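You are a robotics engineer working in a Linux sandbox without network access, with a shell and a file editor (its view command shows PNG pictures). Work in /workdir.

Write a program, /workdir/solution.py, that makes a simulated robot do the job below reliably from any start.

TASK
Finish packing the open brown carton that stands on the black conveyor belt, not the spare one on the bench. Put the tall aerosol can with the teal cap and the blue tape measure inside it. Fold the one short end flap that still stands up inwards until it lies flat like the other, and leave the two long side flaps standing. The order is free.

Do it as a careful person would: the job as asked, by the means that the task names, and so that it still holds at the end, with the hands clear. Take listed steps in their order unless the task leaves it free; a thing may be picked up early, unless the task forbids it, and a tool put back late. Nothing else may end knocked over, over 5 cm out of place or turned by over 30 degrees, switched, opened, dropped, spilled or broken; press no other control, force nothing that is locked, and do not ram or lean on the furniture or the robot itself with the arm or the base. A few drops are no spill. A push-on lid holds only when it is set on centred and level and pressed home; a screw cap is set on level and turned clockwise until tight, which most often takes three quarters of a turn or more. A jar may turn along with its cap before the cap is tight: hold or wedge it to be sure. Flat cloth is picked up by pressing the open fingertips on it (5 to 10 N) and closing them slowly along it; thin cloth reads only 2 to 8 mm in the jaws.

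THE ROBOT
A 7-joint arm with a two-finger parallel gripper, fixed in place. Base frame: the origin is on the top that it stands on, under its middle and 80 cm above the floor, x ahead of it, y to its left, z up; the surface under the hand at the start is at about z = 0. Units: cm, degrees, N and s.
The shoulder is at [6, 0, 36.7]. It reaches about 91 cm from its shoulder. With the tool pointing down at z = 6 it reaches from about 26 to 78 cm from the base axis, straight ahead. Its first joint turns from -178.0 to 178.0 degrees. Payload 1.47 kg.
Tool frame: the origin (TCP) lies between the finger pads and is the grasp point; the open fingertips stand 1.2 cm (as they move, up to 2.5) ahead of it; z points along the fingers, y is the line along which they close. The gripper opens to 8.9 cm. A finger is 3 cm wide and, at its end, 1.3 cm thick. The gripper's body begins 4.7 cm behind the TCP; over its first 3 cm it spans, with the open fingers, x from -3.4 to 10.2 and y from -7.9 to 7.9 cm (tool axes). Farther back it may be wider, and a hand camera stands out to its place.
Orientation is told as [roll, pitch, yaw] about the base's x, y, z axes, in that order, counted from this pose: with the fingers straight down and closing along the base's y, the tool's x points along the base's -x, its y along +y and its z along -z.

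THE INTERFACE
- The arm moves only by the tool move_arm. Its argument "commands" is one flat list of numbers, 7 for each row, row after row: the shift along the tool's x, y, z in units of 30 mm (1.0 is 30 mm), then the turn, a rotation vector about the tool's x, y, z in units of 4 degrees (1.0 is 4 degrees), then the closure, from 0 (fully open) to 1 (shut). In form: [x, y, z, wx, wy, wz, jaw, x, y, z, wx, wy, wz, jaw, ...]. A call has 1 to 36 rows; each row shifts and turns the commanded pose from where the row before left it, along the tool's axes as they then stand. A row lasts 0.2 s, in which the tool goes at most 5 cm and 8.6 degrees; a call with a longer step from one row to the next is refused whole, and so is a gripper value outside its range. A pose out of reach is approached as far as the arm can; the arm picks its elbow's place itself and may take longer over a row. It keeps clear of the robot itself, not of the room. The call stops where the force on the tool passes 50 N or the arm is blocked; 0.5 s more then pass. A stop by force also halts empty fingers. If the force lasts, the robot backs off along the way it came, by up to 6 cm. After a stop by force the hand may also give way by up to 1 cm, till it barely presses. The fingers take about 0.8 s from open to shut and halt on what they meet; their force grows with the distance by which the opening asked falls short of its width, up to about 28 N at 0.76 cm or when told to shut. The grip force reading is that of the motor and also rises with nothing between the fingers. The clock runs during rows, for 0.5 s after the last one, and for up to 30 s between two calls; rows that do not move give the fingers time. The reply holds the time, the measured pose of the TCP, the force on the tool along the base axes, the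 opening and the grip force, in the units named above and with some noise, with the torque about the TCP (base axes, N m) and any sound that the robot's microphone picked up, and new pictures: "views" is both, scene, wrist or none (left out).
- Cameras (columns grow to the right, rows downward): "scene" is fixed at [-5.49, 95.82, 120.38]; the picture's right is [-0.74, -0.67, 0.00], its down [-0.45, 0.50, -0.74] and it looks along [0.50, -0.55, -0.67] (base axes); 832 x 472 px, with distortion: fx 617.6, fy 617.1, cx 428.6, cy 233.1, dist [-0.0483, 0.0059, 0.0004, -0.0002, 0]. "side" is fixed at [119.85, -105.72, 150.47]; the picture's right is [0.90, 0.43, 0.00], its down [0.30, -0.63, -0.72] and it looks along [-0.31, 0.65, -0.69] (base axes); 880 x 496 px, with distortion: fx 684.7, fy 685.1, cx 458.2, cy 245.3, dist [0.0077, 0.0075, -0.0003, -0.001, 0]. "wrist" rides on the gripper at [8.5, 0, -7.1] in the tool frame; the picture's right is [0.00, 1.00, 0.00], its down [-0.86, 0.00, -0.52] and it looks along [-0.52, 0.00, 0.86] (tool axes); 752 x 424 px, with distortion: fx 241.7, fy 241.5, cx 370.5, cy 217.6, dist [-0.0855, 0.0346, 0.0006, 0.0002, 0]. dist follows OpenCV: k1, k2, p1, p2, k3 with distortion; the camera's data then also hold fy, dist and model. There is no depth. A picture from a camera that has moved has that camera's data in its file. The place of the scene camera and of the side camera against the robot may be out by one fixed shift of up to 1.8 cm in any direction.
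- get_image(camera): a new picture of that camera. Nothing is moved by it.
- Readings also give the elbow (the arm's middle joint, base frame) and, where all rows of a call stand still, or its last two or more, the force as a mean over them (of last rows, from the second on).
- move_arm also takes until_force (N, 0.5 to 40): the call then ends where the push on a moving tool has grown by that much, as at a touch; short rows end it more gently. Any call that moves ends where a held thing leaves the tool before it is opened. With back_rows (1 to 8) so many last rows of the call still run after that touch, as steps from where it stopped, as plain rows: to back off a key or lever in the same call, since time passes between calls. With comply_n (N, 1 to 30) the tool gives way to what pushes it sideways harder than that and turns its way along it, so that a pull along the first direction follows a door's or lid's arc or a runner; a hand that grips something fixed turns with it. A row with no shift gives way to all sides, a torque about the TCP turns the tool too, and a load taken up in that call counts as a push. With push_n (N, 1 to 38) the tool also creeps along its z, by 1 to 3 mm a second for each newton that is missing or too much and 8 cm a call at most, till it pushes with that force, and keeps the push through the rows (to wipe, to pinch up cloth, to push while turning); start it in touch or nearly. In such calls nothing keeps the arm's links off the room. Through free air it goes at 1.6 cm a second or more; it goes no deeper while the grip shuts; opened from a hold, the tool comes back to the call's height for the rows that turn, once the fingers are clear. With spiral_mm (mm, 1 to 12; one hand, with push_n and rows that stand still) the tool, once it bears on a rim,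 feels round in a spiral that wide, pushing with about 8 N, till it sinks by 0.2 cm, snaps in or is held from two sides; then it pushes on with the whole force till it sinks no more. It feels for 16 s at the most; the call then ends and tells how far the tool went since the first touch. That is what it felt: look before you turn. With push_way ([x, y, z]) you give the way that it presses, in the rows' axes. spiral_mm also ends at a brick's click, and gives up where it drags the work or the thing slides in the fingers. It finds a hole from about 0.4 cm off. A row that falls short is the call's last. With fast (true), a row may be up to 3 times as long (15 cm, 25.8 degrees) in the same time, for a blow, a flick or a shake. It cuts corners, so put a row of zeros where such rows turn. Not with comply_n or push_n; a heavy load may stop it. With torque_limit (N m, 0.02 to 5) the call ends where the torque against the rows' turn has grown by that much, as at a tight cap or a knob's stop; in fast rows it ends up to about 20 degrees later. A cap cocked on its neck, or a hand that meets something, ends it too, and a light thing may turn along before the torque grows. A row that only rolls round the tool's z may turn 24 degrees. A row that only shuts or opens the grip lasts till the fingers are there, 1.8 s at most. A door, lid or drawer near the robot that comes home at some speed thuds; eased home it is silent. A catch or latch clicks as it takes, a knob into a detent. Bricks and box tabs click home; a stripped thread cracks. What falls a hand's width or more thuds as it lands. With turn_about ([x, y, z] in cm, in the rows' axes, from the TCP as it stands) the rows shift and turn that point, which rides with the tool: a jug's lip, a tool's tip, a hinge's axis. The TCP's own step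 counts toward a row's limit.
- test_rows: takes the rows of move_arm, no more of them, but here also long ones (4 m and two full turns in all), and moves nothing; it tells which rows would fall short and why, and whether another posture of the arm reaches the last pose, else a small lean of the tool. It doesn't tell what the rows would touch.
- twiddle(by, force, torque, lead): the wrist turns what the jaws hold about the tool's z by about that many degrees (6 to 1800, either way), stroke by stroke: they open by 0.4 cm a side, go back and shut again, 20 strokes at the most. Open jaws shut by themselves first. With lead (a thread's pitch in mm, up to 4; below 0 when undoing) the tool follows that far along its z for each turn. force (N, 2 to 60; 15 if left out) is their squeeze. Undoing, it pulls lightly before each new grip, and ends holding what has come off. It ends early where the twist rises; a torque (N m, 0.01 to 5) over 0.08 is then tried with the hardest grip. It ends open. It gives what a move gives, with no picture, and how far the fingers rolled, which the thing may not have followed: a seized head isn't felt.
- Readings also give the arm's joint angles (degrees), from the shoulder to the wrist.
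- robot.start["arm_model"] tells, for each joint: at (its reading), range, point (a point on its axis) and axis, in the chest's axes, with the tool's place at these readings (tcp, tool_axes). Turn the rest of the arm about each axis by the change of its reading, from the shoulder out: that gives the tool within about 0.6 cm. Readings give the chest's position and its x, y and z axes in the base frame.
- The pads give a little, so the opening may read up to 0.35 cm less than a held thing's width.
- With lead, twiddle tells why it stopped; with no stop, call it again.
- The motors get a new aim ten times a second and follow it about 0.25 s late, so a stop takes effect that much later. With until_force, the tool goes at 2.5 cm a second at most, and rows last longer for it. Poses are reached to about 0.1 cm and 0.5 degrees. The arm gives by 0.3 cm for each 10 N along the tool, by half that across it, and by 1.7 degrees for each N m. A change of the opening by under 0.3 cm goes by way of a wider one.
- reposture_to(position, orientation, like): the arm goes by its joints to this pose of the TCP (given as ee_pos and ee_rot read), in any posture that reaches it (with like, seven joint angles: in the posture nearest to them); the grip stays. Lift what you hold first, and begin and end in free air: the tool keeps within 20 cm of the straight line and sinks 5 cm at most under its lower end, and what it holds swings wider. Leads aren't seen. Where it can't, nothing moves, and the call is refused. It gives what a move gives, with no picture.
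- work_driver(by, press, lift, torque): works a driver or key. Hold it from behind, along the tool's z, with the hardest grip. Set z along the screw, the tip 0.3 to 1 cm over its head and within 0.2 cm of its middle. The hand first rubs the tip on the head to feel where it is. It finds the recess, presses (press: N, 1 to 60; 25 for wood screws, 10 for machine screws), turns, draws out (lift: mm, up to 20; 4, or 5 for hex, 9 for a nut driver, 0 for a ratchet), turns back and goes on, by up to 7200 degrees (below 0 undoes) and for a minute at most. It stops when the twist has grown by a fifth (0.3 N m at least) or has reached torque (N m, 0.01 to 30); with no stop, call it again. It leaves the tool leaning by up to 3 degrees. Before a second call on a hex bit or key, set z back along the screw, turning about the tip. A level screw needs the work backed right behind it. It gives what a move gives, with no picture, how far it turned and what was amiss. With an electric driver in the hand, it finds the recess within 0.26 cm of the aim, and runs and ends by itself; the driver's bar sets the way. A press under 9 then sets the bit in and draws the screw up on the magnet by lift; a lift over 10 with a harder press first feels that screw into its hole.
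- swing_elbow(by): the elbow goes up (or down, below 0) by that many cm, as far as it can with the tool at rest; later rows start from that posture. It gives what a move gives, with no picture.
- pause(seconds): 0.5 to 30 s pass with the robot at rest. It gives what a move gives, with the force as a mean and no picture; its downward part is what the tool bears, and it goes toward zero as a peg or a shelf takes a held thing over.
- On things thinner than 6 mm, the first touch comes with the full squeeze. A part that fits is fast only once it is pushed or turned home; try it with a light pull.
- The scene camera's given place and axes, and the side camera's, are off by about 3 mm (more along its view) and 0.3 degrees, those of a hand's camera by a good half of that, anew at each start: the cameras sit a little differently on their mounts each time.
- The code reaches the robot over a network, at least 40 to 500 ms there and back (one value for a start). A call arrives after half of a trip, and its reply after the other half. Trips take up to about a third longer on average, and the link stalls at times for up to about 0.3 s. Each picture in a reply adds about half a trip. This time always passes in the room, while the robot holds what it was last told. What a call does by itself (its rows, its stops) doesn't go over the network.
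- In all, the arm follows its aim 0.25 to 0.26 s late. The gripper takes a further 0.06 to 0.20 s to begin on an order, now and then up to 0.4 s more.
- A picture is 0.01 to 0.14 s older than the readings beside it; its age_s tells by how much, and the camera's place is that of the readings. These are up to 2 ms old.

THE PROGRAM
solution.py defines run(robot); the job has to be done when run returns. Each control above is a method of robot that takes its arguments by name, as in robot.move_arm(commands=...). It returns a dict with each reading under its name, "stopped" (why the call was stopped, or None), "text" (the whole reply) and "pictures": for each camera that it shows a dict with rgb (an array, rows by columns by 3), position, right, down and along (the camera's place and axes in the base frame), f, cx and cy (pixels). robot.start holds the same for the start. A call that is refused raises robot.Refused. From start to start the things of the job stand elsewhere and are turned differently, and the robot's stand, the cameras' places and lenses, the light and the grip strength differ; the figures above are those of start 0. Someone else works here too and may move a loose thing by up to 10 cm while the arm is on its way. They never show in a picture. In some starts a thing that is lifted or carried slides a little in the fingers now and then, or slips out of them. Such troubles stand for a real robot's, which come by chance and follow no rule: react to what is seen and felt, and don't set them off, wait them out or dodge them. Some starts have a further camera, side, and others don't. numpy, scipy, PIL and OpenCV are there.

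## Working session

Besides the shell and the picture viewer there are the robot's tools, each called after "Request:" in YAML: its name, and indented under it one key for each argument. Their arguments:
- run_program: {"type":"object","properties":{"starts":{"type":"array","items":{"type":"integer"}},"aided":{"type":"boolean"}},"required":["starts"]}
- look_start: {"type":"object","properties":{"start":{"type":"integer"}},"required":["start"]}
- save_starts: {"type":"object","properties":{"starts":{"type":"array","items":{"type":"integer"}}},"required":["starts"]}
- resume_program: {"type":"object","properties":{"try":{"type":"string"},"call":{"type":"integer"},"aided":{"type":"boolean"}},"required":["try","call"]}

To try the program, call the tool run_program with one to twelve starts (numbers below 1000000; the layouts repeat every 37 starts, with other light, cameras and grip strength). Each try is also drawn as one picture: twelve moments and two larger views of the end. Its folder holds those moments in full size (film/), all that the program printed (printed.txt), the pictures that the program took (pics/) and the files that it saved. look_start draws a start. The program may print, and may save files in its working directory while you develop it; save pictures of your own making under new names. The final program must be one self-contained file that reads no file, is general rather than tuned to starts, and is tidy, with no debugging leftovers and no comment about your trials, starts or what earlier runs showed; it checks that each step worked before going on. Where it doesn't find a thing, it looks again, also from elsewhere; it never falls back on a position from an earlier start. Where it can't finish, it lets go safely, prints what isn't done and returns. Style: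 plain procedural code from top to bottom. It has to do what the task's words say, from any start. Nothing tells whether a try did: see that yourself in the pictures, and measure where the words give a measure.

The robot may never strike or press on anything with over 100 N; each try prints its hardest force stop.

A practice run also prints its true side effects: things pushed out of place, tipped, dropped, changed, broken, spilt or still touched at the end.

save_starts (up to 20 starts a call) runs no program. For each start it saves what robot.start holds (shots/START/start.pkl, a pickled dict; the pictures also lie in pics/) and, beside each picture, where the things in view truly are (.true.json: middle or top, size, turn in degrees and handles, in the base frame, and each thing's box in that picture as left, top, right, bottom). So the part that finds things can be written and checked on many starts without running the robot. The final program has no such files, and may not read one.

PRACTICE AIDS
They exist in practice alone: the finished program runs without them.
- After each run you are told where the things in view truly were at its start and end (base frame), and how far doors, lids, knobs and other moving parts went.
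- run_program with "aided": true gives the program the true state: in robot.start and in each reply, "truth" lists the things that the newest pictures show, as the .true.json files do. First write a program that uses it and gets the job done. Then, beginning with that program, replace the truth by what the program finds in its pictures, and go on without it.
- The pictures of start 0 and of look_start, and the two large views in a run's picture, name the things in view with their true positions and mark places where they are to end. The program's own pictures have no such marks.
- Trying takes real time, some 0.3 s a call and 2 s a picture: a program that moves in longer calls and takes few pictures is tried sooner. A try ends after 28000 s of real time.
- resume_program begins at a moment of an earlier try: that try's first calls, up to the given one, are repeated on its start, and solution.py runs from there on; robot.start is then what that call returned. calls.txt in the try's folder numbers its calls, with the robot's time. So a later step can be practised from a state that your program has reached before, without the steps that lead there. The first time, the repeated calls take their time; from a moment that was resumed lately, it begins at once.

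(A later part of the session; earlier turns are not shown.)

```bash
cd /workdir; ls; wc -l src/*.py; cat src/p0_head.py src/p1_geo.py src/p2_move.py
```

```text
dev
m
pics
runs
shots
solution.py
src
start0
   72 src/p0_head.py
  281 src/p1_geo.py
  114 src/p2_move.py
  110 src/p3_see.py
  162 src/p3b_find.py
  197 src/p3c_things.py
  358 src/p4_work.py
   48 src/p5_run.py
 1342 total
"""Pack the carton on the conveyor: put in the tape measure and the can, fold the standing end flap.

Units are cm and degrees. A frame or pose is a pair (position, axes) in the robot's base frame.
The dict `cell` holds the robot, its latest readings and what has been seen of the room.
"""
import cv2
import numpy as np
from numpy.linalg import norm
from scipy.ndimage import distance_transform_edt, map_coordinates
from scipy.spatial.transform import Rotation

RANDOM = np.random.default_rng(0)
UP = np.array([0.0, 0.0, 1.0])
DOWNWARD = np.diag([-1.0, 1.0, -1.0])
BASE = (np.zeros(3), np.eye(3))

# The arm: offset and twist before each joint, and the part of the joints' ranges that is used.
LINKS = [((6, 0, 36.7), 0), ((0, 0, 0), -90), ((0, -29.3, 0), 90), ((5.25, 0, 0), 90),
         ((7.75, -34.25, 0), 90), ((0, 0, 0), 90), ((7.6, 9.7, 0), -90)]
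SHOULDER = np.array(LINKS[0][0], float)
JOINT_MIN = np.array([-155.0, -100, -155, 40, -155, -70, -158])
JOINT_MAX = np.array([155.0, 105, 155, 160, 155, 145, 158])
FULL_OPENING = 8.9
CAMERA_IN_HAND = np.array([8.5, 0, -7.1])

# Its shape, as capsules: link (7 is the tool frame), the two ends, radius. Then its plate, column and mast.
CAPSULES = [
    (2, (0, 0, -10), (1.6, 2, -1.4), 4.5), (2, (5, 2.4, 0), (5.2, -2.6, 0), 4.6),
    (3, (0, 0, 7), (6.4, -7.5, 7), 4.5), (3, (7.8, -8, 0), (7.8, -18, 0), 4.4),
    (4, (0, 0, -17.4), (0, 2, -14), 4.1), (4, (0, 3, -13.3), (0, 6.6, -4.6), 4.6),
    (4, (0, 5.3, -2.4), (-0.2, 3.6, 0.2), 4.7), (5, (-0.2, 0.4, 1.9), (6.9, 0.3, 0), 5.1),
    (5, (7.6, 1.5, 0), (9.3, 2.7, -0.3), 4.7), (5, (7.6, 5, 0), (7.6, 10, 0), 3.9),
    (7, (0, -2, -12.4), (0, -2.2, -7.8), 3.3), (7, (0, 2, -12.4), (0, 2.2, -7.8), 3.3),
    (7, (-1.8, -3.4, -6.2), (-1.8, 3.4, -6.2), 1.6), (7, (1.8, -3.4, -6.2), (1.8, 3.4, -6.2), 1.6),
    (7, (4.5, 0, -12), (7.5, 0, -9.5), 1.5), (7, (9.2, 0, -8.3), (9.2, 0, -8.3), 2.3),
    (7, (-4, 0, -8.3), (-4, 0, -10.5), 2.3)]
STAND = [((0, 4, 4), (16, 19, 4)), ((6, 0, 20), (5, 5, 20)), ((-12, 18, 60), (4, 4, 60))]

# The carton, with x from the standing end flap to the folded one.
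# Its flaps (left, right, standing end, folded end): middle of the hinge, inward heading, half length.
FLAPS = [((0, 11.8, 25.6), -90, 17.8), ((0, -11.8, 25.6), 90, 17.8),
         ((-17.8, 0, 25.2), 0, 11.6), ((17.8, 0, 25.2), 180, 11.6)]
END_FLAP = 2
FLAP_WIDTH = 11.5
CARTON_FLOOR = 0.8

# Half sizes of the things to pack. The can's z runs up to its cap; the tape measure's y is its thin way.
HALF = {"tape measure": np.array([3.6, 1.6, 3.35]), "can": np.array([3.3, 3.3, 8.8])}
RESTS = {"tape measure": [np.eye(3), np.array([[1.0, 0, 0], [0, 0, -1], [0, 1, 0]])],
         "can": [np.eye(3), np.array([[0.0, 0, 1], [0, 1, 0], [-1, 0, 0]])]}

# The packing station, with x along the belt and z up from the belt's top. Boxes are middle and half size.
BELT_X, FRAME_Y = (-11.0, 89.0), 23.5
BENCH_Z, BENCH_FRONT = -0.6, -71.0
TENSIONERS = [((-0.5, y, 0), (8.5, 2.7, 1)) for y in (-22, 22)]
PANEL = ((65, -34.5, 3.5), (23.5, 10, 4.5))
SPARE_CARTON = ((-43, 7, 18), (19.5, 14, 19.5))
MACHINE = [((40, 50, 60), (55, 9, 80)), ((120, 0, 60), (32.5, 60, 80))]
FOLDING_ARM = ((79.7, 0, 57), (14, 4, 3.1), -39)
GOODS_HEIGHT = 18.0

# The coloured controls on its panel, by which the station is recognised.
CONTROLS = [("red", (47, -31, 7)), ("blue", (55, -31, 7)), ("green", (46.5, -39.5, 6.7)), ("red", (52, -39.5, 6.7)),
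            ("blue", (57.5, -39.5, 6.7)), ("yellow", (68.5, -39.5, 6.7)), ("red", (80.3, -38.2, 11)),
            ("teal", (76, -28.8, 5.5))]

# The grid of 1 cm cells over the bench, in the base frame, on which loose goods are mapped.
GRID_CORNER, GRID_SIZE = np.array([-70, -110, 1]), (190, 220, 30)

# Colours: hue, spread of the hue and least saturation, in differences of the channels' logarithms.
COLOURS = {"brown": (1, 13, 0.34), "red": (-29, 11, 0.45), "yellow": (23, 9, 0.5), "green": (107, 20, 0.3),
           "teal": (154, 13, 0.4), "blue": (184, 16, 0.35)}


# ---------------------------------------------------------------- geometry

def turn(axis, degrees):
    """Rotation matrices about the x (0), y (1) or z (2) axis, for one angle or an array of them."""
    angle = np.radians(degrees)
    i, j = (axis + 1) % 3, (axis + 2) % 3
    matrix = np.zeros(np.shape(angle) + (3, 3))
    matrix[..., axis, axis] = 1
    matrix[..., i, i] = matrix[..., j, j] = np.cos(angle)
    matrix[..., j, i] = np.sin(angle)
    matrix[..., i, j] = -np.sin(angle)
    return matrix


def apply(rotation, vector):
    return (rotation @ np.asarray(vector, float)[..., None])[..., 0]


def vec(x, y, z):
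    return np.stack(np.broadcast_arrays(x, y, z), -1).astype(float)


def wrap(degrees):
    return (degrees + 180) % 360 - 180


def heading(vector):
    return np.degrees(np.arctan2(vector[..., 1], vector[..., 0]))


def bearing(point):
    return heading(point - SHOULDER)


def reach(point):
    return norm((point - SHOULDER)[..., :2], axis=-1)


def tip_over(lean, toward):
    """The rotation that swings a downward direction by `lean` toward a heading."""
    return turn(2, toward) @ turn(1, -lean) @ turn(2, -toward)


def hand(yaw, lean=0.0, toward=0.0):
    """Fingers down with the hand's camera on the side `yaw`, then leaned to point `toward` a heading."""
    return tip_over(lean, toward) @ turn(2, yaw + 180) @ DOWNWARD


def to_world(frame, points):
    return frame[0] + np.asarray(points, float) @ frame[1].T


def to_local(frame, points):
    return (np.asarray(points, float) - frame[0]) @ frame[1]


def compose(frame, inner):
    return frame[0] + apply(frame[1], inner[0]), frame[1] @ inner[1]


def invert(frame):
    return -frame[0] @ frame[1], frame[1].T


def box(frame, middle, half, axes=np.eye(3)):
    return *compose(frame, (middle, axes)), np.array(half, float)


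def distance_to_boxes(points, boxes):
    """From each point to the nearest box: 10 at the most, and below 0 inside one."""
    flat = np.ones((4, points[..., 0].size), np.float32)
    flat[:3] = np.moveaxis(points, -1, 0).reshape(3, -1)
    nearest = np.full(flat.shape[1], 10, np.float32)
    for middle, axes, half in boxes:
        beyond = np.abs(np.float32(np.c_[axes.T, -middle @ axes]) @ flat)
        beyond -= np.float32(half)[:, None]
        near = np.flatnonzero(beyond.max(0) < nearest)
        beyond = beyond[:, near]
        nearest[near] = np.minimum(nearest[near], norm(beyond.clip(0), axis=0) + beyond.max(0).clip(None, 0))
    return nearest.reshape(points.shape[:-1])


def extent(name, axes, direction):
    """How far a thing with these axes reaches from its middle in a direction."""
    along = np.abs(apply(np.swapaxes(axes, -1, -2), direction))
    if name == "can":
        return HALF[name][0] * norm(along[..., :2], axis=-1) + HALF[name][2] * along[..., 2]
    return along @ HALF[name]


def flap_frame(carton, flap):
    """On the middle of a flap's hinge: x inward while it stands, y along the hinge, z up the flap."""
    hinge, inward, _ = FLAPS[flap]
    return compose(carton["frame"], (hinge, turn(2, inward) @ turn(1, carton["tilts"][..., flap])))


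def carton_boxes(carton, flaps=range(4)):
    walls = [box(carton["frame"], (x, y, z / 2), (0.25, length, z / 2), turn(2, inward))
             for (x, y, z), inward, length in FLAPS]
    return walls + [box(flap_frame(carton, flap), (0, 0, FLAP_WIDTH / 2), (0.25, FLAPS[flap][2], FLAP_WIDTH / 2))
                    for flap in flaps]


def fixture_boxes(cell):
    """All that stands on the bench and is to be left alone."""
    station = cell["station"]
    return ([box(BASE, *part) for part in STAND] + [box(station, *FOLDING_ARM[:2], turn(1, FOLDING_ARM[2]))]
            + [box(station, *part) for part in [PANEL, SPARE_CARTON] + MACHINE])


def obstacles(cell, but=None, flaps=range(4)):
    """Boxes round all that is known, leaving out one thing."""
    boxes = [box(frame, (0, 0, 0), HALF[name]) for name, frame in cell["things"].items() if name != but]
    return boxes + fixture_boxes(cell) + carton_boxes(cell["carton"], flaps)


def keep_out(cell):
    """Boxes that the arm keeps out of on its way. What is low or far counts as taken until it has been seen."""
    if cell["station"] is None:
        ring = [box((SHOULDER, turn(2, angle)), (74, 0, 0), (10, 40, 90)) for angle in range(-90, 91, 45)]
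        return ring + [box(BASE, (60, 0, 0), (45, 90, 40)), box(BASE, (-30, 0, 60), (16, 90, 60))]
    goods = box(cell["station"], (0, 0, BENCH_Z), (200, 200, GOODS_HEIGHT))
    if cell["carton"] is None:
        return fixture_boxes(cell) + [goods, box(cell["station"], (50, 0, 19), (40, 34, 19))]
    return obstacles(cell, but=cell["held"] and cell["held"][0]) + [goods]


def distance_to_goods(cell, points):
    """From each point to the nearest cell of the grid that has not been seen to be free."""
    return map_coordinates(cell["room"], np.moveaxis(points - GRID_CORNER, -1, 0), order=1, mode="nearest")


# ---------------------------------------------------------------- arm model and planning

def link_frames(joints):
    """Origins and axes of the seven links and the tool, for an array of postures."""
    angles = np.array(joints, float)
    angles[..., 3] = 180 - angles[..., 3]
    axes = np.broadcast_to(np.eye(3), angles.shape[:-1] + (3, 3))
    origin, origins, frames = 0, [], []
    for i, (offset, twist) in enumerate(LINKS):
        origin = origin + axes @ np.array(offset, float)
        axes = axes @ turn(0, twist) @ turn(2, angles[..., i])
        origins.append(origin)
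        frames.append(axes)
    return np.stack(origins + [origin + 15 * axes[..., 2]], -2), np.stack(frames + [axes], -3)


def tool_pose(joints):
    origins, frames = link_frames(joints)
    return origins[..., 7, :], frames[..., 7, :, :]


def solve_arm(joints, position, rotation, steps):
    """Least joint motion to the poses, which is how the arm itself follows rows. Also gives the miss."""
    for _ in range(steps):
        origins, frames = link_frames(joints)
        error = rotation @ frames[:, 7].swapaxes(1, 2)
        twist = (error - error.swapaxes(1, 2))[:, [2, 0, 1], [1, 2, 0]]
        twist /= np.sqrt(np.maximum(1 + np.trace(error, axis1=1, axis2=2), 1e-6))[:, None]
        miss = np.concatenate([position - origins[:, 7], 30 * twist], 1)
        axes = frames[:, :7, :, 2] * np.array([1, 1, 1, -1, 1, 1, 1])[:, None]
        jacobian = np.concatenate([np.cross(axes, origins[:, 7:] - origins[:, :7]), 30 * axes], 2)
        damped = jacobian.swapaxes(1, 2) @ jacobian + np.eye(6)
        change = np.degrees(jacobian @ np.linalg.solve(damped, miss[..., None]))[..., 0]
        joints = joints + change * np.minimum(1, 25 / (np.abs(change).max(1, keepdims=True) + 1e-9))
    return joints, norm(miss, axis=1)


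def thing_capsules(name):
    if name == "can":
        return [((0, 0, -5.6), (0, 0, 5.6), 3.4)]
    return [((-1.9, 0, z), (1.9, 0, z), 1.9) for z in (-1.6, 0, 1.6)]


def spheres(capsules):
    """Rows of link, centre and radius that cover these capsules."""
    rows = []
    for link, a, b, radius in capsules:
        count = 1 + int(np.ceil(norm(np.subtract(a, b)) / max(0.75 * radius, 1.2)))
        rows += [(link, *centre, radius) for centre in np.linspace(a, b, count)]
    return np.array(rows)


def body_spheres(opening, held=None):
    """Spheres round the arm, the fingers at this opening, and a held thing (its name and its frame in the hand)."""
    capsules = list(CAPSULES)
    ahead = np.sqrt(5.5 ** 2 - (opening / 2 - 0.9) ** 2) - 4.2
    for side in (-1, 1):
        pad = side * (opening / 2 + 0.65)
        capsules.append((7, (0, side * 3.5, -9), (0, pad + side * 1.55, ahead - 4.9), 1.6))
        capsules += [(7, (x, pad + side * 0.7, ahead - 3), (x, pad, ahead + 0.4), 0.85) for x in (-0.7, 0.7)]
    if held:
        capsules += [(7, *to_world(held[1], [a, b]), radius) for a, b, radius in thing_capsules(held[0])]
    return spheres(capsules)


def sphere_centres(joints, body):
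    origins, frames = link_frames(joints)
    weights = np.zeros((8, 4, len(body)), np.float32)
    weights[body[:, 0].astype(int), :, np.arange(len(body))] = np.c_[body[:, 1:4], np.ones(len(body))]
    links = np.moveaxis(np.concatenate([frames, origins[..., None]], -1), -2, 0).astype(np.float32)
    centres = links.reshape(-1, 32) @ weights.reshape(32, -1)
    return np.moveaxis(centres.reshape(links.shape[:-2] + (len(body),)), 0, -1)


def clearance(joints, body, boxes):
    """Least gap between the arm and the boxes, for each posture."""
    return (distance_to_boxes(sphere_centres(joints, body), boxes) - body[:, 4]).min(-1)


def free_room(joints, body, boxes):
    """The clearance on a way through free air, where the hand also keeps away from the robot's own axis."""
    return np.minimum(clearance(joints, body, boxes), norm(tool_pose(joints)[0][..., :2], axis=-1) - 20)


def load_tilt(cell, joints):
    """How far a held thing leans in these postures from how it stood."""
    if not cell["held"]:
        return np.zeros(joints.shape[:-1])
    name, (_, axes) = cell["held"]
    return np.degrees(np.arccos((tool_pose(joints)[1][..., 2, :] @ axes @ cell["things"][name][1][2]).clip(-1, 1)))


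def search(cost_of, low, high, broods=5, rounds=12, size=120):
    """The choices between `low` and `high` that cost least, bred from some broods of random trials, and their cost."""
    low, high = np.array(low, float), np.array(high, float)
    best = RANDOM.uniform(low, high, (broods * size, len(low)))
    best[0] = (low + high) / 2
    costs = np.concatenate([cost_of(trials) for trials in np.split(best, broods)])
    for part in np.linspace(0, 1, rounds):
        order = np.argsort(costs)[:int(size * (0.25 - 0.19 * part))]
        best, costs = best[order], costs[order]
        parent, one, other = best[(len(best) * RANDOM.random((3, size)) ** [[1.6], [1], [1]]).astype(int)]
        scale = 0.12 * 0.1 ** part * 0.2 ** RANDOM.random((size, 1))
        change = (one - other) * RANDOM.random((size, 1)) ** 2 + RANDOM.normal(size=parent.shape) * scale * (high - low)
        trials = np.clip(parent + change, low, high)
        best, costs = np.vstack([best, trials]), np.append(costs, cost_of(trials))
    return best[costs.argmin()], costs.min()


def follow(positions, rotations, swivel):
    """Postures along paths of tool poses, begun with the elbow swivelled so far, and how badly each path fits."""
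    azimuth, zero = bearing(positions[:, 0]), np.zeros(len(positions))
    pointing = apply(turn(2, -azimuth), rotations[:, 0, :, 2])
    pitch = np.degrees(np.arctan2(pointing[:, 0], -pointing[:, 2]))
    joints = np.stack([azimuth + swivel, zero + 25, -1.1 * swivel, zero + 75, zero, 80 - pitch, zero], 1)
    joints[:, 6] = heading((tool_pose(joints)[1].swapaxes(1, 2) @ rotations[:, 0])[:, :, 0])
    postures, misfit = [], 0
    for k in range(positions.shape[1]):
        joints, miss = solve_arm(joints, positions[:, k], rotations[:, k], 3 if k else 9)
        overrun = np.maximum(JOINT_MIN - joints, joints - JOINT_MAX).clip(0).max(1)
        misfit = np.maximum(misfit, np.maximum(miss - 0.5, 0) + 0.1 * overrun)
        postures.append(joints)
    return np.stack(postures, 1), misfit


def plan(path_of, rate, low, high, **effort):
    """The best path of the tool for choices between `low` and `high`, or None where the arm can take none.

    path_of(*choices) gives the tool's poses, and rate(postures, *choices) a cost and a shortfall (above 0 is unfit).
    """
    def judge(trials):
        positions, rotations = path_of(*trials[:, :-1].T[..., None])
        rotations = np.broadcast_to(rotations, positions.shape + (3,))
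        postures, misfit = follow(positions, rotations, trials[:, -1])
        cost, shortfall = rate(postures, *trials[:, :-1].T)
        shortfall = np.maximum(shortfall, 0) + misfit
        strain = 0.004 * np.abs(trials[:, -1]) + 0.03 * (55 - postures[..., 3].min(1)).clip(0)
        return cost + strain + 20 * shortfall + 2 * (shortfall > 0), shortfall, positions, rotations, postures

    for _ in range(3):
        choices, _ = search(lambda trials: judge(trials)[0], [*low, -65], [*high, 65], **effort)
        cost, shortfall, positions, rotations, postures = (part[0] for part in judge(choices[None]))
        if shortfall <= 0:
            return {"cost": cost, "choices": choices[:-1], "path": list(zip(positions, rotations)), "postures": postures}
        if shortfall > 2:
            break
    return None


# ---------------------------------------------------------------- moving the arm

def note(cell, reply, aim=None):
    """Keep a reply's readings. Tells whether the tool got to its aim, still holding what it held."""
    rotation = Rotation.from_euler("xyz", reply["ee_rot"], degrees=True).as_matrix() @ DOWNWARD
    cell["pose"] = np.array(reply["ee_pos"], float), rotation
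    cell["joints"] = np.array(reply["joint angles"], float)
    cell["width"] = reply["width"]
    arrived = aim is not None and not reply["stopped"] and norm(cell["pose"][0] - aim[0]) < 0.7
    cell["aim"] = aim if arrived else cell["pose"]
    if cell["held"] and cell["width"] < 2:
        print(f"The {cell['held'][0]} slipped out of the fingers.")
        cell["held"] = None
        return False
    return arrived


def move(cell, path, step=3.0, **options):
    """Take the tool through these poses in straight lines. Tells whether it got to the last one."""
    poses = [cell["aim"]]
    for position, rotation in path:
        start, axes = poses[-1]
        twist = Rotation.from_matrix(axes.T @ rotation).as_rotvec()
        count = 1 + int(max(norm(position - start), np.degrees(norm(twist)) / 2) / step)
        poses += [(start + (position - start) * part, axes @ Rotation.from_rotvec(twist * part).as_matrix())
                  for part in np.arange(1, count + 1) / count]
    for first in range(0, len(poses) - 1, 36):
        part, rows = poses[first:first + 37], []
        for before, after in zip(part, part[1:]):
            shift, twist = compose(invert(before), after)
            rows += [*(shift / 3), *(Rotation.from_matrix(twist).as_rotvec(degrees=True) / 4), cell["jaw"]]
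        if not note(cell, cell["robot"].move_arm(commands=[float(x) for x in rows], **options), part[-1]):
            return False
    return True


def set_opening(cell, opening):
    cell["jaw"] = float(np.clip(1 - opening / FULL_OPENING, 0, 1))
    note(cell, cell["robot"].move_arm(commands=[0, 0, 0, 0, 0, 0, cell["jaw"]] * 3), cell["aim"])


def route(cell, goal):
    """Postures on a clear way to a goal posture: straight in the joints, or bowed round what is in the way."""
    start, boxes = cell["joints"], keep_out(cell)
    body = body_spheres(min(cell["width"], FULL_OPENING), cell["held"])
    part = np.linspace(0, 1, 21)[:, None]
    ends = free_room(np.array([start, goal]), body, boxes) - 0.3
    wanted = np.minimum(4.5, np.minimum(ends[0] + 15 * part, ends[1] + 15 * (1 - part)))[:, 0]

    def way(bows):
        return start + (goal - start) * part + np.sin(np.pi * part) * bows[:, None]

    def lack(bows):
        postures = way(bows)
        overrun = np.maximum(JOINT_MIN - 12 - postures, postures - JOINT_MAX - 12).clip(0).max((1, 2))
        return (wanted - free_room(postures, body, boxes)).max(1).clip(0) + 0.1 * overrun

    bow = np.zeros(7)
    if lack(bow[None])[0] > 0:
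        span = np.array([40, 60, 30, 60, 40, 50, 40])
        bow, _ = search(lambda bows: 50 * lack(bows) + norm(bows, axis=1) + 2 * load_tilt(cell, way(bows)).max(1),
                        -span, span, 3, 8, 80)
    return way(bow[None])[0] if lack(bow[None])[0] < 1.5 else None


def hop(cell, postures):
    """Go by the joints to the last of some postures; where that is refused, take the tool through their poses."""
    position, rotation = tool_pose(postures[-1])
    angles = Rotation.from_matrix(rotation @ DOWNWARD).as_euler("xyz", degrees=True)
    try:
        reply = cell["robot"].reposture_to(position=position.tolist(), orientation=angles.tolist(),
                                           like=postures[-1].tolist())
    except cell["robot"].Refused:
        return move(cell, zip(*tool_pose(postures)))
    return note(cell, reply, (position, rotation))


def travel(cell, goal):
    """Go to a posture through free air, in hops short enough for the arm to keep to the way."""
    way = route(cell, goal)
    if way is None:
        return False
    swing = np.abs(np.diff(way, axis=0) * [1, 1, 1, 1, 0.7, 0.7, 0.3]).max(1).sum()
    if not all(hop(cell, part) for part in np.array_split(way[1:], min(int(swing / 25), 9) + 1)):
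        return False
    body = spheres(CAPSULES[2:])
    return norm(sphere_centres(cell["joints"], body) - sphere_centres(goal, body), axis=1).max() < 5


def aim_camera(cell, target, eye):
    """Point the hand's camera at a target from as near to `eye` as the arm gets."""
    boxes, body = keep_out(cell), body_spheres(FULL_OPENING, cell["held"])
    sight = target - eye
    slant, distance = np.degrees(np.arctan2(norm(sight[:2]), -sight[2])), norm(sight)

    def path_of(spin, swing, tilt, away, offset):
        facing = tip_over(slant + tilt, heading(sight) + swing) @ hand(bearing(eye) + spin)
        rotation = facing @ turn(1, offset)
        return target - facing[..., 2] * away[..., None] - apply(rotation, CAMERA_IN_HAND), rotation

    def rate(postures, *choices):
        position, rotation = path_of(*choices)
        astray = norm(position + apply(rotation, CAMERA_IN_HAND) - eye, axis=1)
        effort = (np.abs(postures[:, 0] - cell["joints"]) * [1, 1, 1, 1, 1, 1, 0.5]).sum(1)
        cost = 0.3 * astray + 0.006 * effort + 0.3 * load_tilt(cell, postures[:, 0])
        return cost, 4.5 - free_room(postures[:, 0], body, boxes)

    for _ in range(3):
        way = plan(path_of, rate, [-180, -90, -30, 0.7 * distance, 12], [180, 90, 45, 1.7 * distance, 36], rounds=8)
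        if way and travel(cell, way["postures"][0]):
            return True
    return False
```

```bash
cd /workdir; cat src/p3_see.py src/p3b_find.py
```

```text
# ---------------------------------------------------------------- pictures

def ramp(value, low, high):
    return np.clip((value - low) / (high - low), 0, 1).astype(np.float32)


def blur(image, pixels):
    return cv2.GaussianBlur(np.float32(image), (0, 0), pixels)


def make_view(cell, picture):
    """A picture without its distortion and colour cast, as maps of colours; the robot and its load are masked."""
    lens = np.array([[picture["f"], 0, picture["cx"]], [0, picture.get("fy", picture["f"]), picture["cy"]], [0, 0, 1]])
    distortion = np.array(picture.get("dist", np.zeros(5)), float)
    rgb = cv2.undistort(picture["rgb"], lens, distortion)
    seen = cv2.undistort(np.ones(rgb.shape[:2], np.float32), lens, distortion) > 0.99
    grey = (rgb.min(2) > 55) & (rgb.max(2) < 245)
    balance = np.median(rgb[grey] / rgb[grey].mean(1, keepdims=True), 0) if grey.any() else 1
    red, green, blue = np.moveaxis(np.log(blur(rgb, 0.7) / np.float32(balance) + 4), 2, 0)
    tint = red - blue + 1.15j * (green - (red + blue) / 2)
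    view = {"frame": (np.array(picture["position"], float), np.array([picture[k] for k in ("right", "down", "along")]).T),
            "lens": lens, "light": (red + green + blue) / 3, "tint": tint, "rgb": rgb}
    for colour, (hue, spread, least) in COLOURS.items():
        off = np.abs(wrap(np.angle(tint, deg=True) - hue))
        view[colour] = ramp(off, 1.3 * spread, 0.7 * spread) * ramp(np.abs(tint), 0.7 * least, 1.3 * least)
    view["slopes"] = np.gradient(view["light"])
    body = body_spheres(min(cell["width"], FULL_OPENING), cell["held"])
    view["open"] = seen & ~hidden_by_spheres(view, sphere_centres(cell["joints"], body), body[:, 4] + 0.25)
    return view


def hidden_by_spheres(view, centres, radii):
    height, width = view["light"].shape
    u, v = np.meshgrid(np.arange(0, width, 4) + 1.5, np.arange(0, height, 4) + 1.5)
    rays = vec(u, v, 1) @ np.linalg.inv(view["lens"]).T
    centres = to_local(view["frame"], centres)
    clear = (centres ** 2).sum(1) - radii ** 2
    along = np.float32(rays / norm(rays, axis=2, keepdims=True)) @ np.float32(centres[clear > 1].T)
    hidden = np.float32((along > np.sqrt(clear[clear > 1])).any(2))
    return cv2.resize(hidden, (width, height)) > 0


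def look(cell, camera="wrist"):
    cell["robot"].pause(seconds=0.5)
    reply = cell["robot"].get_image(camera=camera)
    return make_view(cell, reply["pictures"][camera])


def look_from(cell, target, eyes):
    """The hand's views of a target from those of the eyes that the arm gets near."""
    return [look(cell) for eye in eyes if aim_camera(cell, target, eye)]


def look_from_afar(cell):
    return [look(cell, camera) for camera in cell["robot"].start["pictures"] if camera != "wrist"]


def project(view, points):
    """Pixels of points; far outside the picture for what is behind the camera."""
    pixels = to_local(view["frame"], points) @ view["lens"].T
    depth = pixels[..., 2:]
    return np.where(depth > 1, pixels[..., :2] / np.maximum(depth, 1), -1e5).astype(np.float32)


def sample(view, image, points):
    """An image's values at points of the room; 0 outside the picture."""
    pixels = project(view, points)
    return map_coordinates(np.float32(image), pixels.reshape(-1, 2).T[::-1], order=1).reshape(pixels.shape[:-1])


def outlines(view, parts, scale=1.0, corner=0):
    """Pixel outlines of convex parts (each an array of points), as cv2 draws them with 4 bits of fraction."""
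    pixels = [project(view, part) for part in parts]
    return [(np.int32(16 * ((part - corner + 0.5) * scale - 0.5)), part[..., 0] > -1e5) for part in pixels]


def paint(mask, shapes, trial=...):
    for pixels, ahead in shapes:
        pixels = pixels[trial][ahead[trial]]
        if len(pixels) > 2:
            cv2.fillConvexPoly(mask, cv2.convexHull(pixels), 1, cv2.LINE_8, 4)
    return mask


def silhouette(view, parts):
    return paint(np.zeros(view["open"].shape, np.uint8), outlines(view, parts)) > 0


def coverage(view, weights, parts, scale=1.0):
    """For each trial, the sum of the weights within the silhouette of its convex parts (trials by points by 3)."""
    left, top, width, height = cv2.boundingRect(np.uint8(weights != 0))
    if min(width, height) * scale < 2:
        return np.zeros(len(parts[0]))
    weights = cv2.resize(np.float32(weights[top:top + height, left:left + width]), None, None, scale, scale, cv2.INTER_AREA)
    shapes = outlines(view, parts, scale, (left, top))
    masks = (paint(np.zeros(weights.shape, np.float32), shapes, trial) for trial in range(len(parts[0])))
    return np.array([np.vdot(mask, weights) for mask in masks]) / scale ** 2


def placed(frames, points):
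    return frames[0][..., None, :] + points @ np.swapaxes(frames[1], -1, -2)


def box_points(middle, half, count=2):
    """Points on a box's edges."""
    steps = np.linspace(-1, 1, count)
    grid = vec(*np.meshgrid(steps, steps, steps)).reshape(-1, 3)
    return np.array(middle) + grid[(np.abs(grid) == 1).sum(1) > 1] * half


# ---------------------------------------------------------------- finding the station and the carton

def panel_match(view, frames, spread):
    """How many of the panel's controls show their colour where these frames of the station put them."""
    spots = placed(frames, np.array([spot for _, spot in CONTROLS]))
    patch = np.ones((2 * spread + 1,) * 2, np.uint8)
    maps = {colour: blur(cv2.dilate(view[colour], patch), 2) for colour in dict(CONTROLS)}
    return sum(sample(view, maps[colour], spots[..., k, :]) for k, (colour, _) in enumerate(CONTROLS))


def spot_station(view):
    """The best match of the panel in a view, trying each red spot as each red control, and the station's frame."""
    spots = cv2.connectedComponentsWithStats(np.uint8(view["red"] > 0.5))[3][1:]
    rays = np.c_[spots, np.ones(len(spots))] @ (view["frame"][1] @ np.linalg.inv(view["lens"])).T
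    rays, eye = rays[rays[:, 2] < -0.3], view["frame"][0]
    if not len(rays):
        return 0, None
    axes = turn(2, np.arange(0, 360, 2))
    origins = np.array([(eye + rays * (spot[2] - eye[2]) / rays[:, 2:])[:, None] - apply(axes, spot)
                        for colour, spot in CONTROLS if colour == "red"])
    match = panel_match(view, (origins, axes), 3)
    best = np.unravel_index(match.argmax(), match.shape)
    return match.max(), (origins[best], axes[best[2]])


def fit_station(views, station):
    """The belt's top is at 0 where the robot stands on it; else the bench's is."""
    base, middle = to_local(station, (0, 0, 0)), np.array(PANEL[0]) * [1, 1, 0]
    height = 0 if BELT_X[0] < base[0] and abs(base[1]) < FRAME_Y else -BENCH_Z
    x, y, _ = to_world(station, middle)

    def frames(dx, dy, spin):
        axes = turn(2, spin) @ station[1]
        return vec(x + dx, y + dy, height) - apply(axes, middle), axes

    best, _ = search(lambda trials: -sum(panel_match(view, frames(*trials.T), 0) for view in views), [-4] * 3, [4] * 3)
    return frames(*best)


def find_station(cell):
    """Look for the control panel from afar, then all round with the hand's camera, and measure it from close by."""
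    views = look_from_afar(cell) + [look(cell)]
    for azimuth in (None, 45, -45, 0, 80, -80, 20, -20):
        if azimuth is not None:
            facing = SHOULDER * [1, 1, 0], turn(2, azimuth)
            views = look_from(cell, to_world(facing, (70, 0, 0)), [to_world(facing, (38, 0, 70))])
        match, station = max(map(spot_station, views), key=lambda found: found[0], default=(0, None))
        if match > 4.5:
            cell["station"] = station
            close = look_from(cell, to_world(station, PANEL[0]), to_world(station, [(45, -45, 50), (30, -22, 60)]))
            station = fit_station(close, station) if close else station
            if any(panel_match(view, station, 2) > 4.5 for view in close):
                cell["station"] = station
                return True
            cell["station"] = None
    return False


def carton_parts(carton):
    flaps = [placed(flap_frame(carton, k), box_points((0, 0, FLAP_WIDTH / 2), (0.1, FLAPS[k][2], FLAP_WIDTH / 2), 4))
             for k in range(3)]
    return [placed(carton["frame"], box_points((0, 0, 12.7), (18, 12, 12.7), 4))] + flaps


def displacement(frame, other):
    """How far the carton's corners are apart between two of its frames, at the most."""
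    corners = box_points((0, 0, 0), (18, 12, 0))
    return norm(to_world(frame, corners) - to_world(other, corners), axis=1).max()


def edge_strength(view, carton, flap):
    """How sharp an edge the picture has along the free edge of a flap, from 0 to 1."""
    along = np.linspace(-0.85, 0.85, 24) * FLAPS[flap][2]
    points = placed(flap_frame(carton, flap), vec(0, along, FLAP_WIDTH))
    run = project(view, points[..., 13:14, :]) - project(view, points[..., 10:11, :])
    run /= norm(run, axis=-1, keepdims=True) + 1e-6
    down, right = (sample(view, slope, points) for slope in view["slopes"])
    return ramp(np.abs(right * run[..., 1] - down * run[..., 0]), 0, 0.1).mean(-1)


def fit_carton(cell, views, guess, spans, scale=0.5):
    """How well the carton's outline and edges fit the views (up to 1), and the carton that fits best.

    It is looked for within spans of a guess: its shift, its turn, the tilt of the side flaps and of the end flap.
    """
    origin, axes = guess["frame"]
    weights = []
    for view in views:
        spare = silhouette(view, [to_world(cell["station"], box_points(*SPARE_CARTON, 6))])
        area = max((silhouette(view, carton_parts(guess)) & view["open"]).sum(), 5000)
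        weights.append(np.minimum(2 * view["brown"] - 1, np.where(spare, 0.2, 1)) * view["open"] / area)

    def carton_at(dx, dy, spin, left, right, end):
        tilts = guess["tilts"] + np.stack([left, right, end, 0 * end], -1)
        return {"frame": (origin + vec(dx, dy, 0), turn(2, spin) @ axes), "tilts": tilts}

    def cost_of(trials):
        carton = carton_at(*trials.T)
        parts = carton_parts(carton)
        outline = np.mean([coverage(view, weight, parts, scale) for view, weight in zip(views, weights)], 0)
        edges = np.mean([edge_strength(view, carton, flap) for view in views for flap in range(4)], 0)
        return 1e-5 * (trials[:, 3:5] ** 2).sum(1) - 0.8 * outline - 0.2 * edges

    span = np.array(spans)[[0, 0, 1, 2, 2, 3]]
    best, cost = search(cost_of, -span, span, 4, 12, 70)
    return -cost, carton_at(*best)


def measure_carton(cell, views, guesses):
    """Fit the carton from the best of some guesses: its place, then the tilt of its end flap, then all together."""
    fits = [fit_carton(cell, views, guess, (11, 25, 8, 0)) for guess in guesses]
    carton = max(fits, key=lambda fit: fit[0])[1]
    carton["tilts"][END_FLAP] = 35
    carton = fit_carton(cell, views, carton, (0, 0, 0, 90))[1]
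    return fit_carton(cell, views, carton, (1.5, 3, 10, 5), 1.0)


def is_inside(cell, name):
    return name in cell["things"] and all(np.abs(to_local(cell["carton"]["frame"], cell["things"][name][0])) < (18, 12, 17))


def place_carton(cell, carton):
    """Note the carton's new place; what is in it has gone along."""
    for name, frame in cell["things"].items():
        if is_inside(cell, name):
            cell["things"][name] = compose(carton["frame"], compose(invert(cell["carton"]["frame"]), frame))
    cell["carton"] = carton


def find_carton(cell):
    """Measure the carton from three sides. Where it is not known or not there, first search the whole belt."""
    station, carton, views = cell["station"], cell["carton"], []
    for attempt in range(3):
        guesses = [carton]
        if carton is None or attempt:
            middle = compose(station, ((45, 0, 0), np.eye(3)))
            views += look_from_afar(cell) + look_from(cell, middle[0], [to_world(middle, (-20, -10 * attempt, 72))])
            carton = {"frame": middle, "tilts": np.array([0.0, 0, 0, 90])}
            carton = fit_carton(cell, views, carton, (35, 180, 0, 0), 0.25)[1]
            guesses = [carton, dict(carton, frame=compose(carton["frame"], (np.zeros(3), turn(2, 180))))]
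        frame = carton["frame"]
        side = min((-32, 32), key=lambda y: abs(reach(to_world(frame, (0, y, 0))) - 40))
        views = look_from(cell, to_world(frame, (0, 0, 22)), to_world(frame, [(0, side, 62), (17, 0, 68), (-19, 0, 68)]))
        fit, carton = measure_carton(cell, views, guesses) if len(views) > 1 else (0, carton)
        if fit > 0.6:
            place_carton(cell, carton)
            return True
    return False


def carton_stays(cell, posture):
    """Go to a posture over the carton and see that it is where it was; in doubt, measure it anew."""
    known = cell["carton"]
    if not travel(cell, posture):
        return False
    views = [look(cell)]
    near, far = (fit_carton(cell, views, known, spans)[0] for spans in ((0.6, 1, 3, 3), (11, 20, 0, 0)))
    if near > max(far - 0.01, 0.4):
        return True
    return find_carton(cell) and displacement(known["frame"], cell["carton"]["frame"]) < 1 and travel(cell, posture)
```

```bash
cd /workdir; cat src/p3c_things.py src/p5_run.py
```

```text
# ---------------------------------------------------------------- finding the things to pack

def is_upright(axes):
    return abs(axes[2, 2]) > 0.7


def stands_on_end(name, axes):
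    return name == "can" and is_upright(axes)


def thing_parts(name, frames, eye):
    """Convex parts of a thing in these frames, each with the cue that marks it in a picture. The main part is first."""
    angles = np.radians(np.arange(0, 360, 22.5))
    cos, sin = np.cos(angles), np.sin(angles)
    if name == "can":
        rims = [vec(3.3 * cos, 3.3 * sin, z) for z in (8.8, 0.3, -8.8)]
        return {"teal": placed(frames, np.vstack(rims[:2])), "odd": placed(frames, np.vstack(rims[1:]))}
    case = [vec(3.4 * cos, y, np.where(sin < -0.1, -3.35, 3.3 * sin)) for y in (-1.5, 1.5)]
    side = np.sign(((eye - frames[0]) * frames[1][..., 1]).sum(-1))[..., None]
    button = np.vstack([vec(2.2 + 0.7 * cos, 0.8 * sin, 2.8 - 0.6 * cos), [(2.5, 0, 3.1), (1.9, 0, 2.5)]])
    return {"dark": placed(frames, np.vstack(case)), "blue": placed(frames, vec(2.6 * cos, 1.55 * side, 2.6 * sin)),
            "button": placed(frames, button)}


def cues(view, region):
    """Maps of what marks the things, set against the ground that fills most of a region of the picture."""
    ground = region if region.any() else ~region
    darker = np.median(view["light"][ground]) - view["light"]
    bluer = np.median(view["tint"].real[ground]) - view["tint"].real
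    dark = np.maximum(ramp(darker, 0.3, 0.75) * (1 - view["brown"]), ramp(bluer, 0.25, 0.55)) * (1 - view["teal"])
    return {"dark": dark, "odd": np.maximum(dark, ramp(-darker, 0.1, 0.4)), "teal": view["teal"], "blue": view["blue"]}


def likeness(views, marks, name, frame):
    """How much more a thing's outline is filled with its cue than what lies round it; None where it is out of sight.

    The tape measure must also show some blue, but not a whole patch of it.
    """
    filled, blue = [], []
    for view, mark in zip(views, marks):
        cue, points = next(iter(thing_parts(name, frame, view["frame"][0]).items()))
        inner, outer = (silhouette(view, [points + (points - points.mean(0)) * more]) for more in (0, 0.7))
        inside, around = inner & view["open"], outer & ~inner & view["open"]
        if inside.sum() > 0.6 * cv2.contourArea(cv2.convexHull(project(view, points))) > 0 and around.any():
            filled.append(mark[cue][inside].mean() - mark[cue][around].mean())
            blue.append([mark["blue"][part].sum() / inside.sum() for part in (inside, inside | around)])
    if not filled:
        return None
    within, with_surround = np.mean(blue, 0)
    return np.mean(filled) * (1 if name == "can" else ramp(within, 0, 0.04) * ramp(with_surround, 0.8, 0.55))


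def fit_thing(views, name, guesses, shift, spin):
    """The likeness and frame of a thing where it fits the views best, within these spans of the guessed frames."""
    around = box_points(guesses[0][0], HALF[name].max() + 3 + np.array([shift, shift, -3]))
    regions = [silhouette(view, [around]) & view["open"] for view in views]
    marks = [cues(view, region) for view, region in zip(views, regions)]
    weights = []
    for view, region, mark in zip(views, regions, marks):
        rim = (blur(view["light"], 2.5) - view["light"]).clip(-0.25, 0.25) * (1 - view["brown"])
        blue = blur(mark["blue"], 1)
        votes = {"teal": mark["teal"] - 0.5, "odd": 0.2 * (mark["odd"] - 0.4),
                 "dark": 0.6 * (mark["dark"] - 0.5) + 4 * rim, "blue": blue - 0.3, "button": 2 * blue - 0.3}
        weights.append({cue: vote * region * norm(view["frame"][0] - guesses[0][0]) ** 2 for cue, vote in votes.items()})
    fits = []
    for origin, axes in guesses:
        def frames(dx, dy, yaw):
            return origin + vec(dx, dy, 0), turn(2, yaw) @ axes

        def cost_of(trials):
            return -sum(coverage(view, weight[cue], [points]) for view, weight in zip(views, weights)
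                        for cue, points in thing_parts(name, frames(*trials.T), view["frame"][0]).items())

        span = np.array([shift, shift, 0 if stands_on_end(name, axes) else spin])
        best, cost = search(cost_of, -span, span, 3 + int(shift), 12, 60)
        fits.append((cost, frames(*best)))
    frame = min(fits, key=lambda fit: fit[0])[1]
    return likeness(views, marks, name, frame), frame


def ground_under(station, point):
    x, y, _ = to_local(station, point)
    return to_world(station, (x, y, 0 if x > BELT_X[0] and abs(y) < FRAME_Y else BENCH_Z))


def rests_at(name, spot):
    """Frames of a thing that stands or lies at a spot on the ground."""
    return [(spot + extent(name, axes, UP) * UP, axes) for axes in RESTS[name]]


def spot_thing(views, name, ground, plain):
    """Spots of a 1 cm grid on the ground where the views hint at a thing, the likeliest first.

    The points `plain` span a part of that ground that is mostly bare.
    """
    marks = [cues(view, silhouette(view, [plain]) & view["open"]) for view in views]
    clear = [view["open"] * (1 - view["brown"]) for view in views]

    def seen(cue, height):
        points = ground + height * UP
        votes = sum(sample(view, mark[cue] * part, points) for view, mark, part in zip(views, marks, clear))
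        return votes / np.maximum(sum(sample(view, part, points) for view, part in zip(views, clear)), 1.5)

    if name == "can":
        score = np.maximum(blur(seen("teal", 13), 2), 0.7 * blur(seen("teal", 3.3), 2))
    else:
        dark, blue = seen("dark", 3), blur(seen("blue", 3), 2)
        score = ((blur(dark, 1.5) - blur(dark, 5)).clip(0) + 0.3 * np.minimum(blue, 0.4)) * ramp(blue, 0, 0.03)
        score *= ramp(cv2.dilate(blue, np.ones((15, 15), np.uint8)), 0.75, 0.55)
    peaks = (score == cv2.dilate(score, np.ones((13, 13), np.uint8))) & (score > 0.08)
    return list(ground[peaks][np.argsort(-score[peaks])])


def map_goods(cell, views, name):
    """Mark as free those cells round a thing through which the views show plain ground."""
    frame = cell["things"][name]
    index = np.clip(np.int32(frame[0] - GRID_CORNER), 0, np.array(GRID_SIZE) - 1)
    patch = tuple(slice(max(i - 24, 0), min(i + 25, size)) for i, size in zip(index[:2], GRID_SIZE))
    cells = np.moveaxis(np.mgrid[patch + (slice(0, GRID_SIZE[2]),)], 0, -1) + GRID_CORNER
    plain = 0
    for view in views:
        own = silhouette(view, [to_world(frame, box_points((0, 0, 0), HALF[name] + 0.3))])
        ground = silhouette(view, [box_points(frame[0], (10, 10, 0))]) & ~own
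        brighter = view["light"] - np.median(view["light"][ground if ground.any() else ~ground])
        busy = (brighter > 0.25) | (np.abs(view["tint"]) > 0.3) | (blur(np.hypot(*view["slopes"]), 1.5) > 0.05)
        busy = cv2.morphologyEx(np.uint8(busy & ~own), cv2.MORPH_CLOSE, np.ones((11, 11), np.uint8))
        plain = plain + sample(view, view["open"] & (busy == 0), cells)
    cell["free"][patch] = plain > 0.7
    cell["free"][..., int(GOODS_HEIGHT):] = True
    cell["room"] = distance_transform_edt(cell["free"]) - 0.5


def find_at(cell, name, spot):
    """Look at a spot on the belt or the bench from three sides for a thing, and map the goods round it."""
    for _ in range(2):
        spot = ground_under(cell["station"], spot)
        target = spot + HALF[name][2] * UP
        eyes = to_world((target, turn(2, bearing(spot))), [(0, -18, 32), (0, 18, 32), (-20, 0, 32)])
        views = look_from(cell, target, eyes)
        like, frame = fit_thing(views, name, rests_at(name, spot), 10, 180) if len(views) > 1 else (None, None)
        if (like or 0) < 0.35:
            return False
        spot, off_centre = frame[0], norm((frame[0] - spot)[:2])
        if off_centre < 6:
            break
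    middle = ground_under(cell["station"], spot) + extent(name, frame[1], UP) * UP
    cell["things"][name] = fit_thing(views, name, [(middle, frame[1])], 1, 180)[1]
    map_goods(cell, views, name)
    return True


def find_inside(cell, name):
    """Look for a thing through the carton's opening. It is so dim in there that what is not brown may be blue."""
    frame = cell["carton"]["frame"]
    opening = to_world(frame, box_points((-5.7, 0, 25.2), (11, 10.8, 0), 4))
    floor = to_world(frame, vec(*np.meshgrid(np.arange(-16, 17), np.arange(-10, 11)), CARTON_FLOOR))
    views = look_from(cell, to_world(frame, (-3, 0, 0)), to_world(frame, [(-11, 0, 54), (-2, 0, 54)]))
    for view in views:
        view["open"] &= silhouette(view, [opening])
        view["blue"] = np.maximum(view["blue"], 0.3 * (1 - view["brown"]))
    for spot in spot_thing(views, name, floor, opening)[:3] if views else []:
        like, found = fit_thing(views, name, rests_at(name, spot), 7 if name == "can" else 3, 180)
        if (like or 0) > 0.2:
            cell["things"][name] = found
            return True
    return False


def find_thing(cell, name):
    """Look where the thing was last, in the carton if it has been handled, and then all over the bench and the belt."""
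    station, last = cell["station"], cell["things"].get(name)
    if last and not is_inside(cell, name) and find_at(cell, name, last[0]):
        return True
    if last and find_inside(cell, name):
        return True
    ground = to_world(station, vec(*np.meshgrid(np.arange(-60, BELT_X[1]), np.arange(BENCH_FRONT - 3, FRAME_Y)), BENCH_Z))
    front = to_world(station, box_points((20, -55, 0), (60, 15, 0), 9))
    for targets in ([(-15, -55), (35, -55)], [(-25, -20), (15, -15), (55, -15), (60, -50), (10, -45)]):
        views = look_from_afar(cell)
        for target in to_world(station, vec(*np.transpose(targets), 0)):
            views += look_from(cell, target, [target + turn(2, bearing(target)) @ [50 - min(reach(target), 80), 0, 110] / 2])
        spots = [spot for spot in spot_thing(views, name, ground, front)
                 if reach(spot) < 100 and distance_to_boxes(spot, fixture_boxes(cell)) > 1]
        if any(find_at(cell, name, spot) for spot in spots[:4]):
            return True
    return False


def thing_stays(cell, name):
    """See from where the hand is that a thing has not left its place, if that place is in sight."""
    known, views = cell["things"][name], [look(cell)]
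    if fit_thing(views, name, [known], 0, 0)[0] is None:
        return True
    like, frame = fit_thing(views, name, [known], 4, 20)
    return (like or 0) > 0.3 and norm(frame[0] - known[0]) < 1.0


# ---------------------------------------------------------------- the job

def is_folded(cell):
    return abs(cell["carton"]["tilts"][END_FLAP] - 90) < 10


def is_away(cell):
    return cell["home"] is not None and displacement(cell["home"], cell["carton"]["frame"]) > 2.5


def bring_within_reach(cell):
    for _ in range(4):
        if can_work_here(cell) or not slide_carton(cell):
            break


def fold_flap(cell):
    for _ in range(4):
        if not is_folded(cell):
            fold(cell)


def slide_back(cell):
    for _ in range(5):
        if is_away(cell):
            slide_carton(cell, cell["home"])


def run(robot):
    cell = {"robot": robot, "jaw": 0.0, "held": None, "station": None, "carton": None, "home": None, "things": {},
            "free": np.zeros(GRID_SIZE, bool)}
    note(cell, robot.start)
    if not (find_station(cell) and find_carton(cell)):
        print("Not done: the carton on the conveyor was not found, so nothing is packed or folded.")
        return

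    bring_within_reach(cell)
    faults = [f"the {name} was not seen in the carton" for name in HALF if not pack(cell, name)]
    if not is_away(cell) or best_sliding(cell, cell["home"], flaps=(0, 1)):
        fold_flap(cell)
    slide_back(cell)
    fold_flap(cell)

    faults += ["the end flap does not lie flat"] * (not is_folded(cell))
    faults += ["the carton is not back in its place"] * int(is_away(cell))
    print("Not done: " + "; ".join(faults) + "." if faults else "Done: both things are packed and the flap lies flat.")
```

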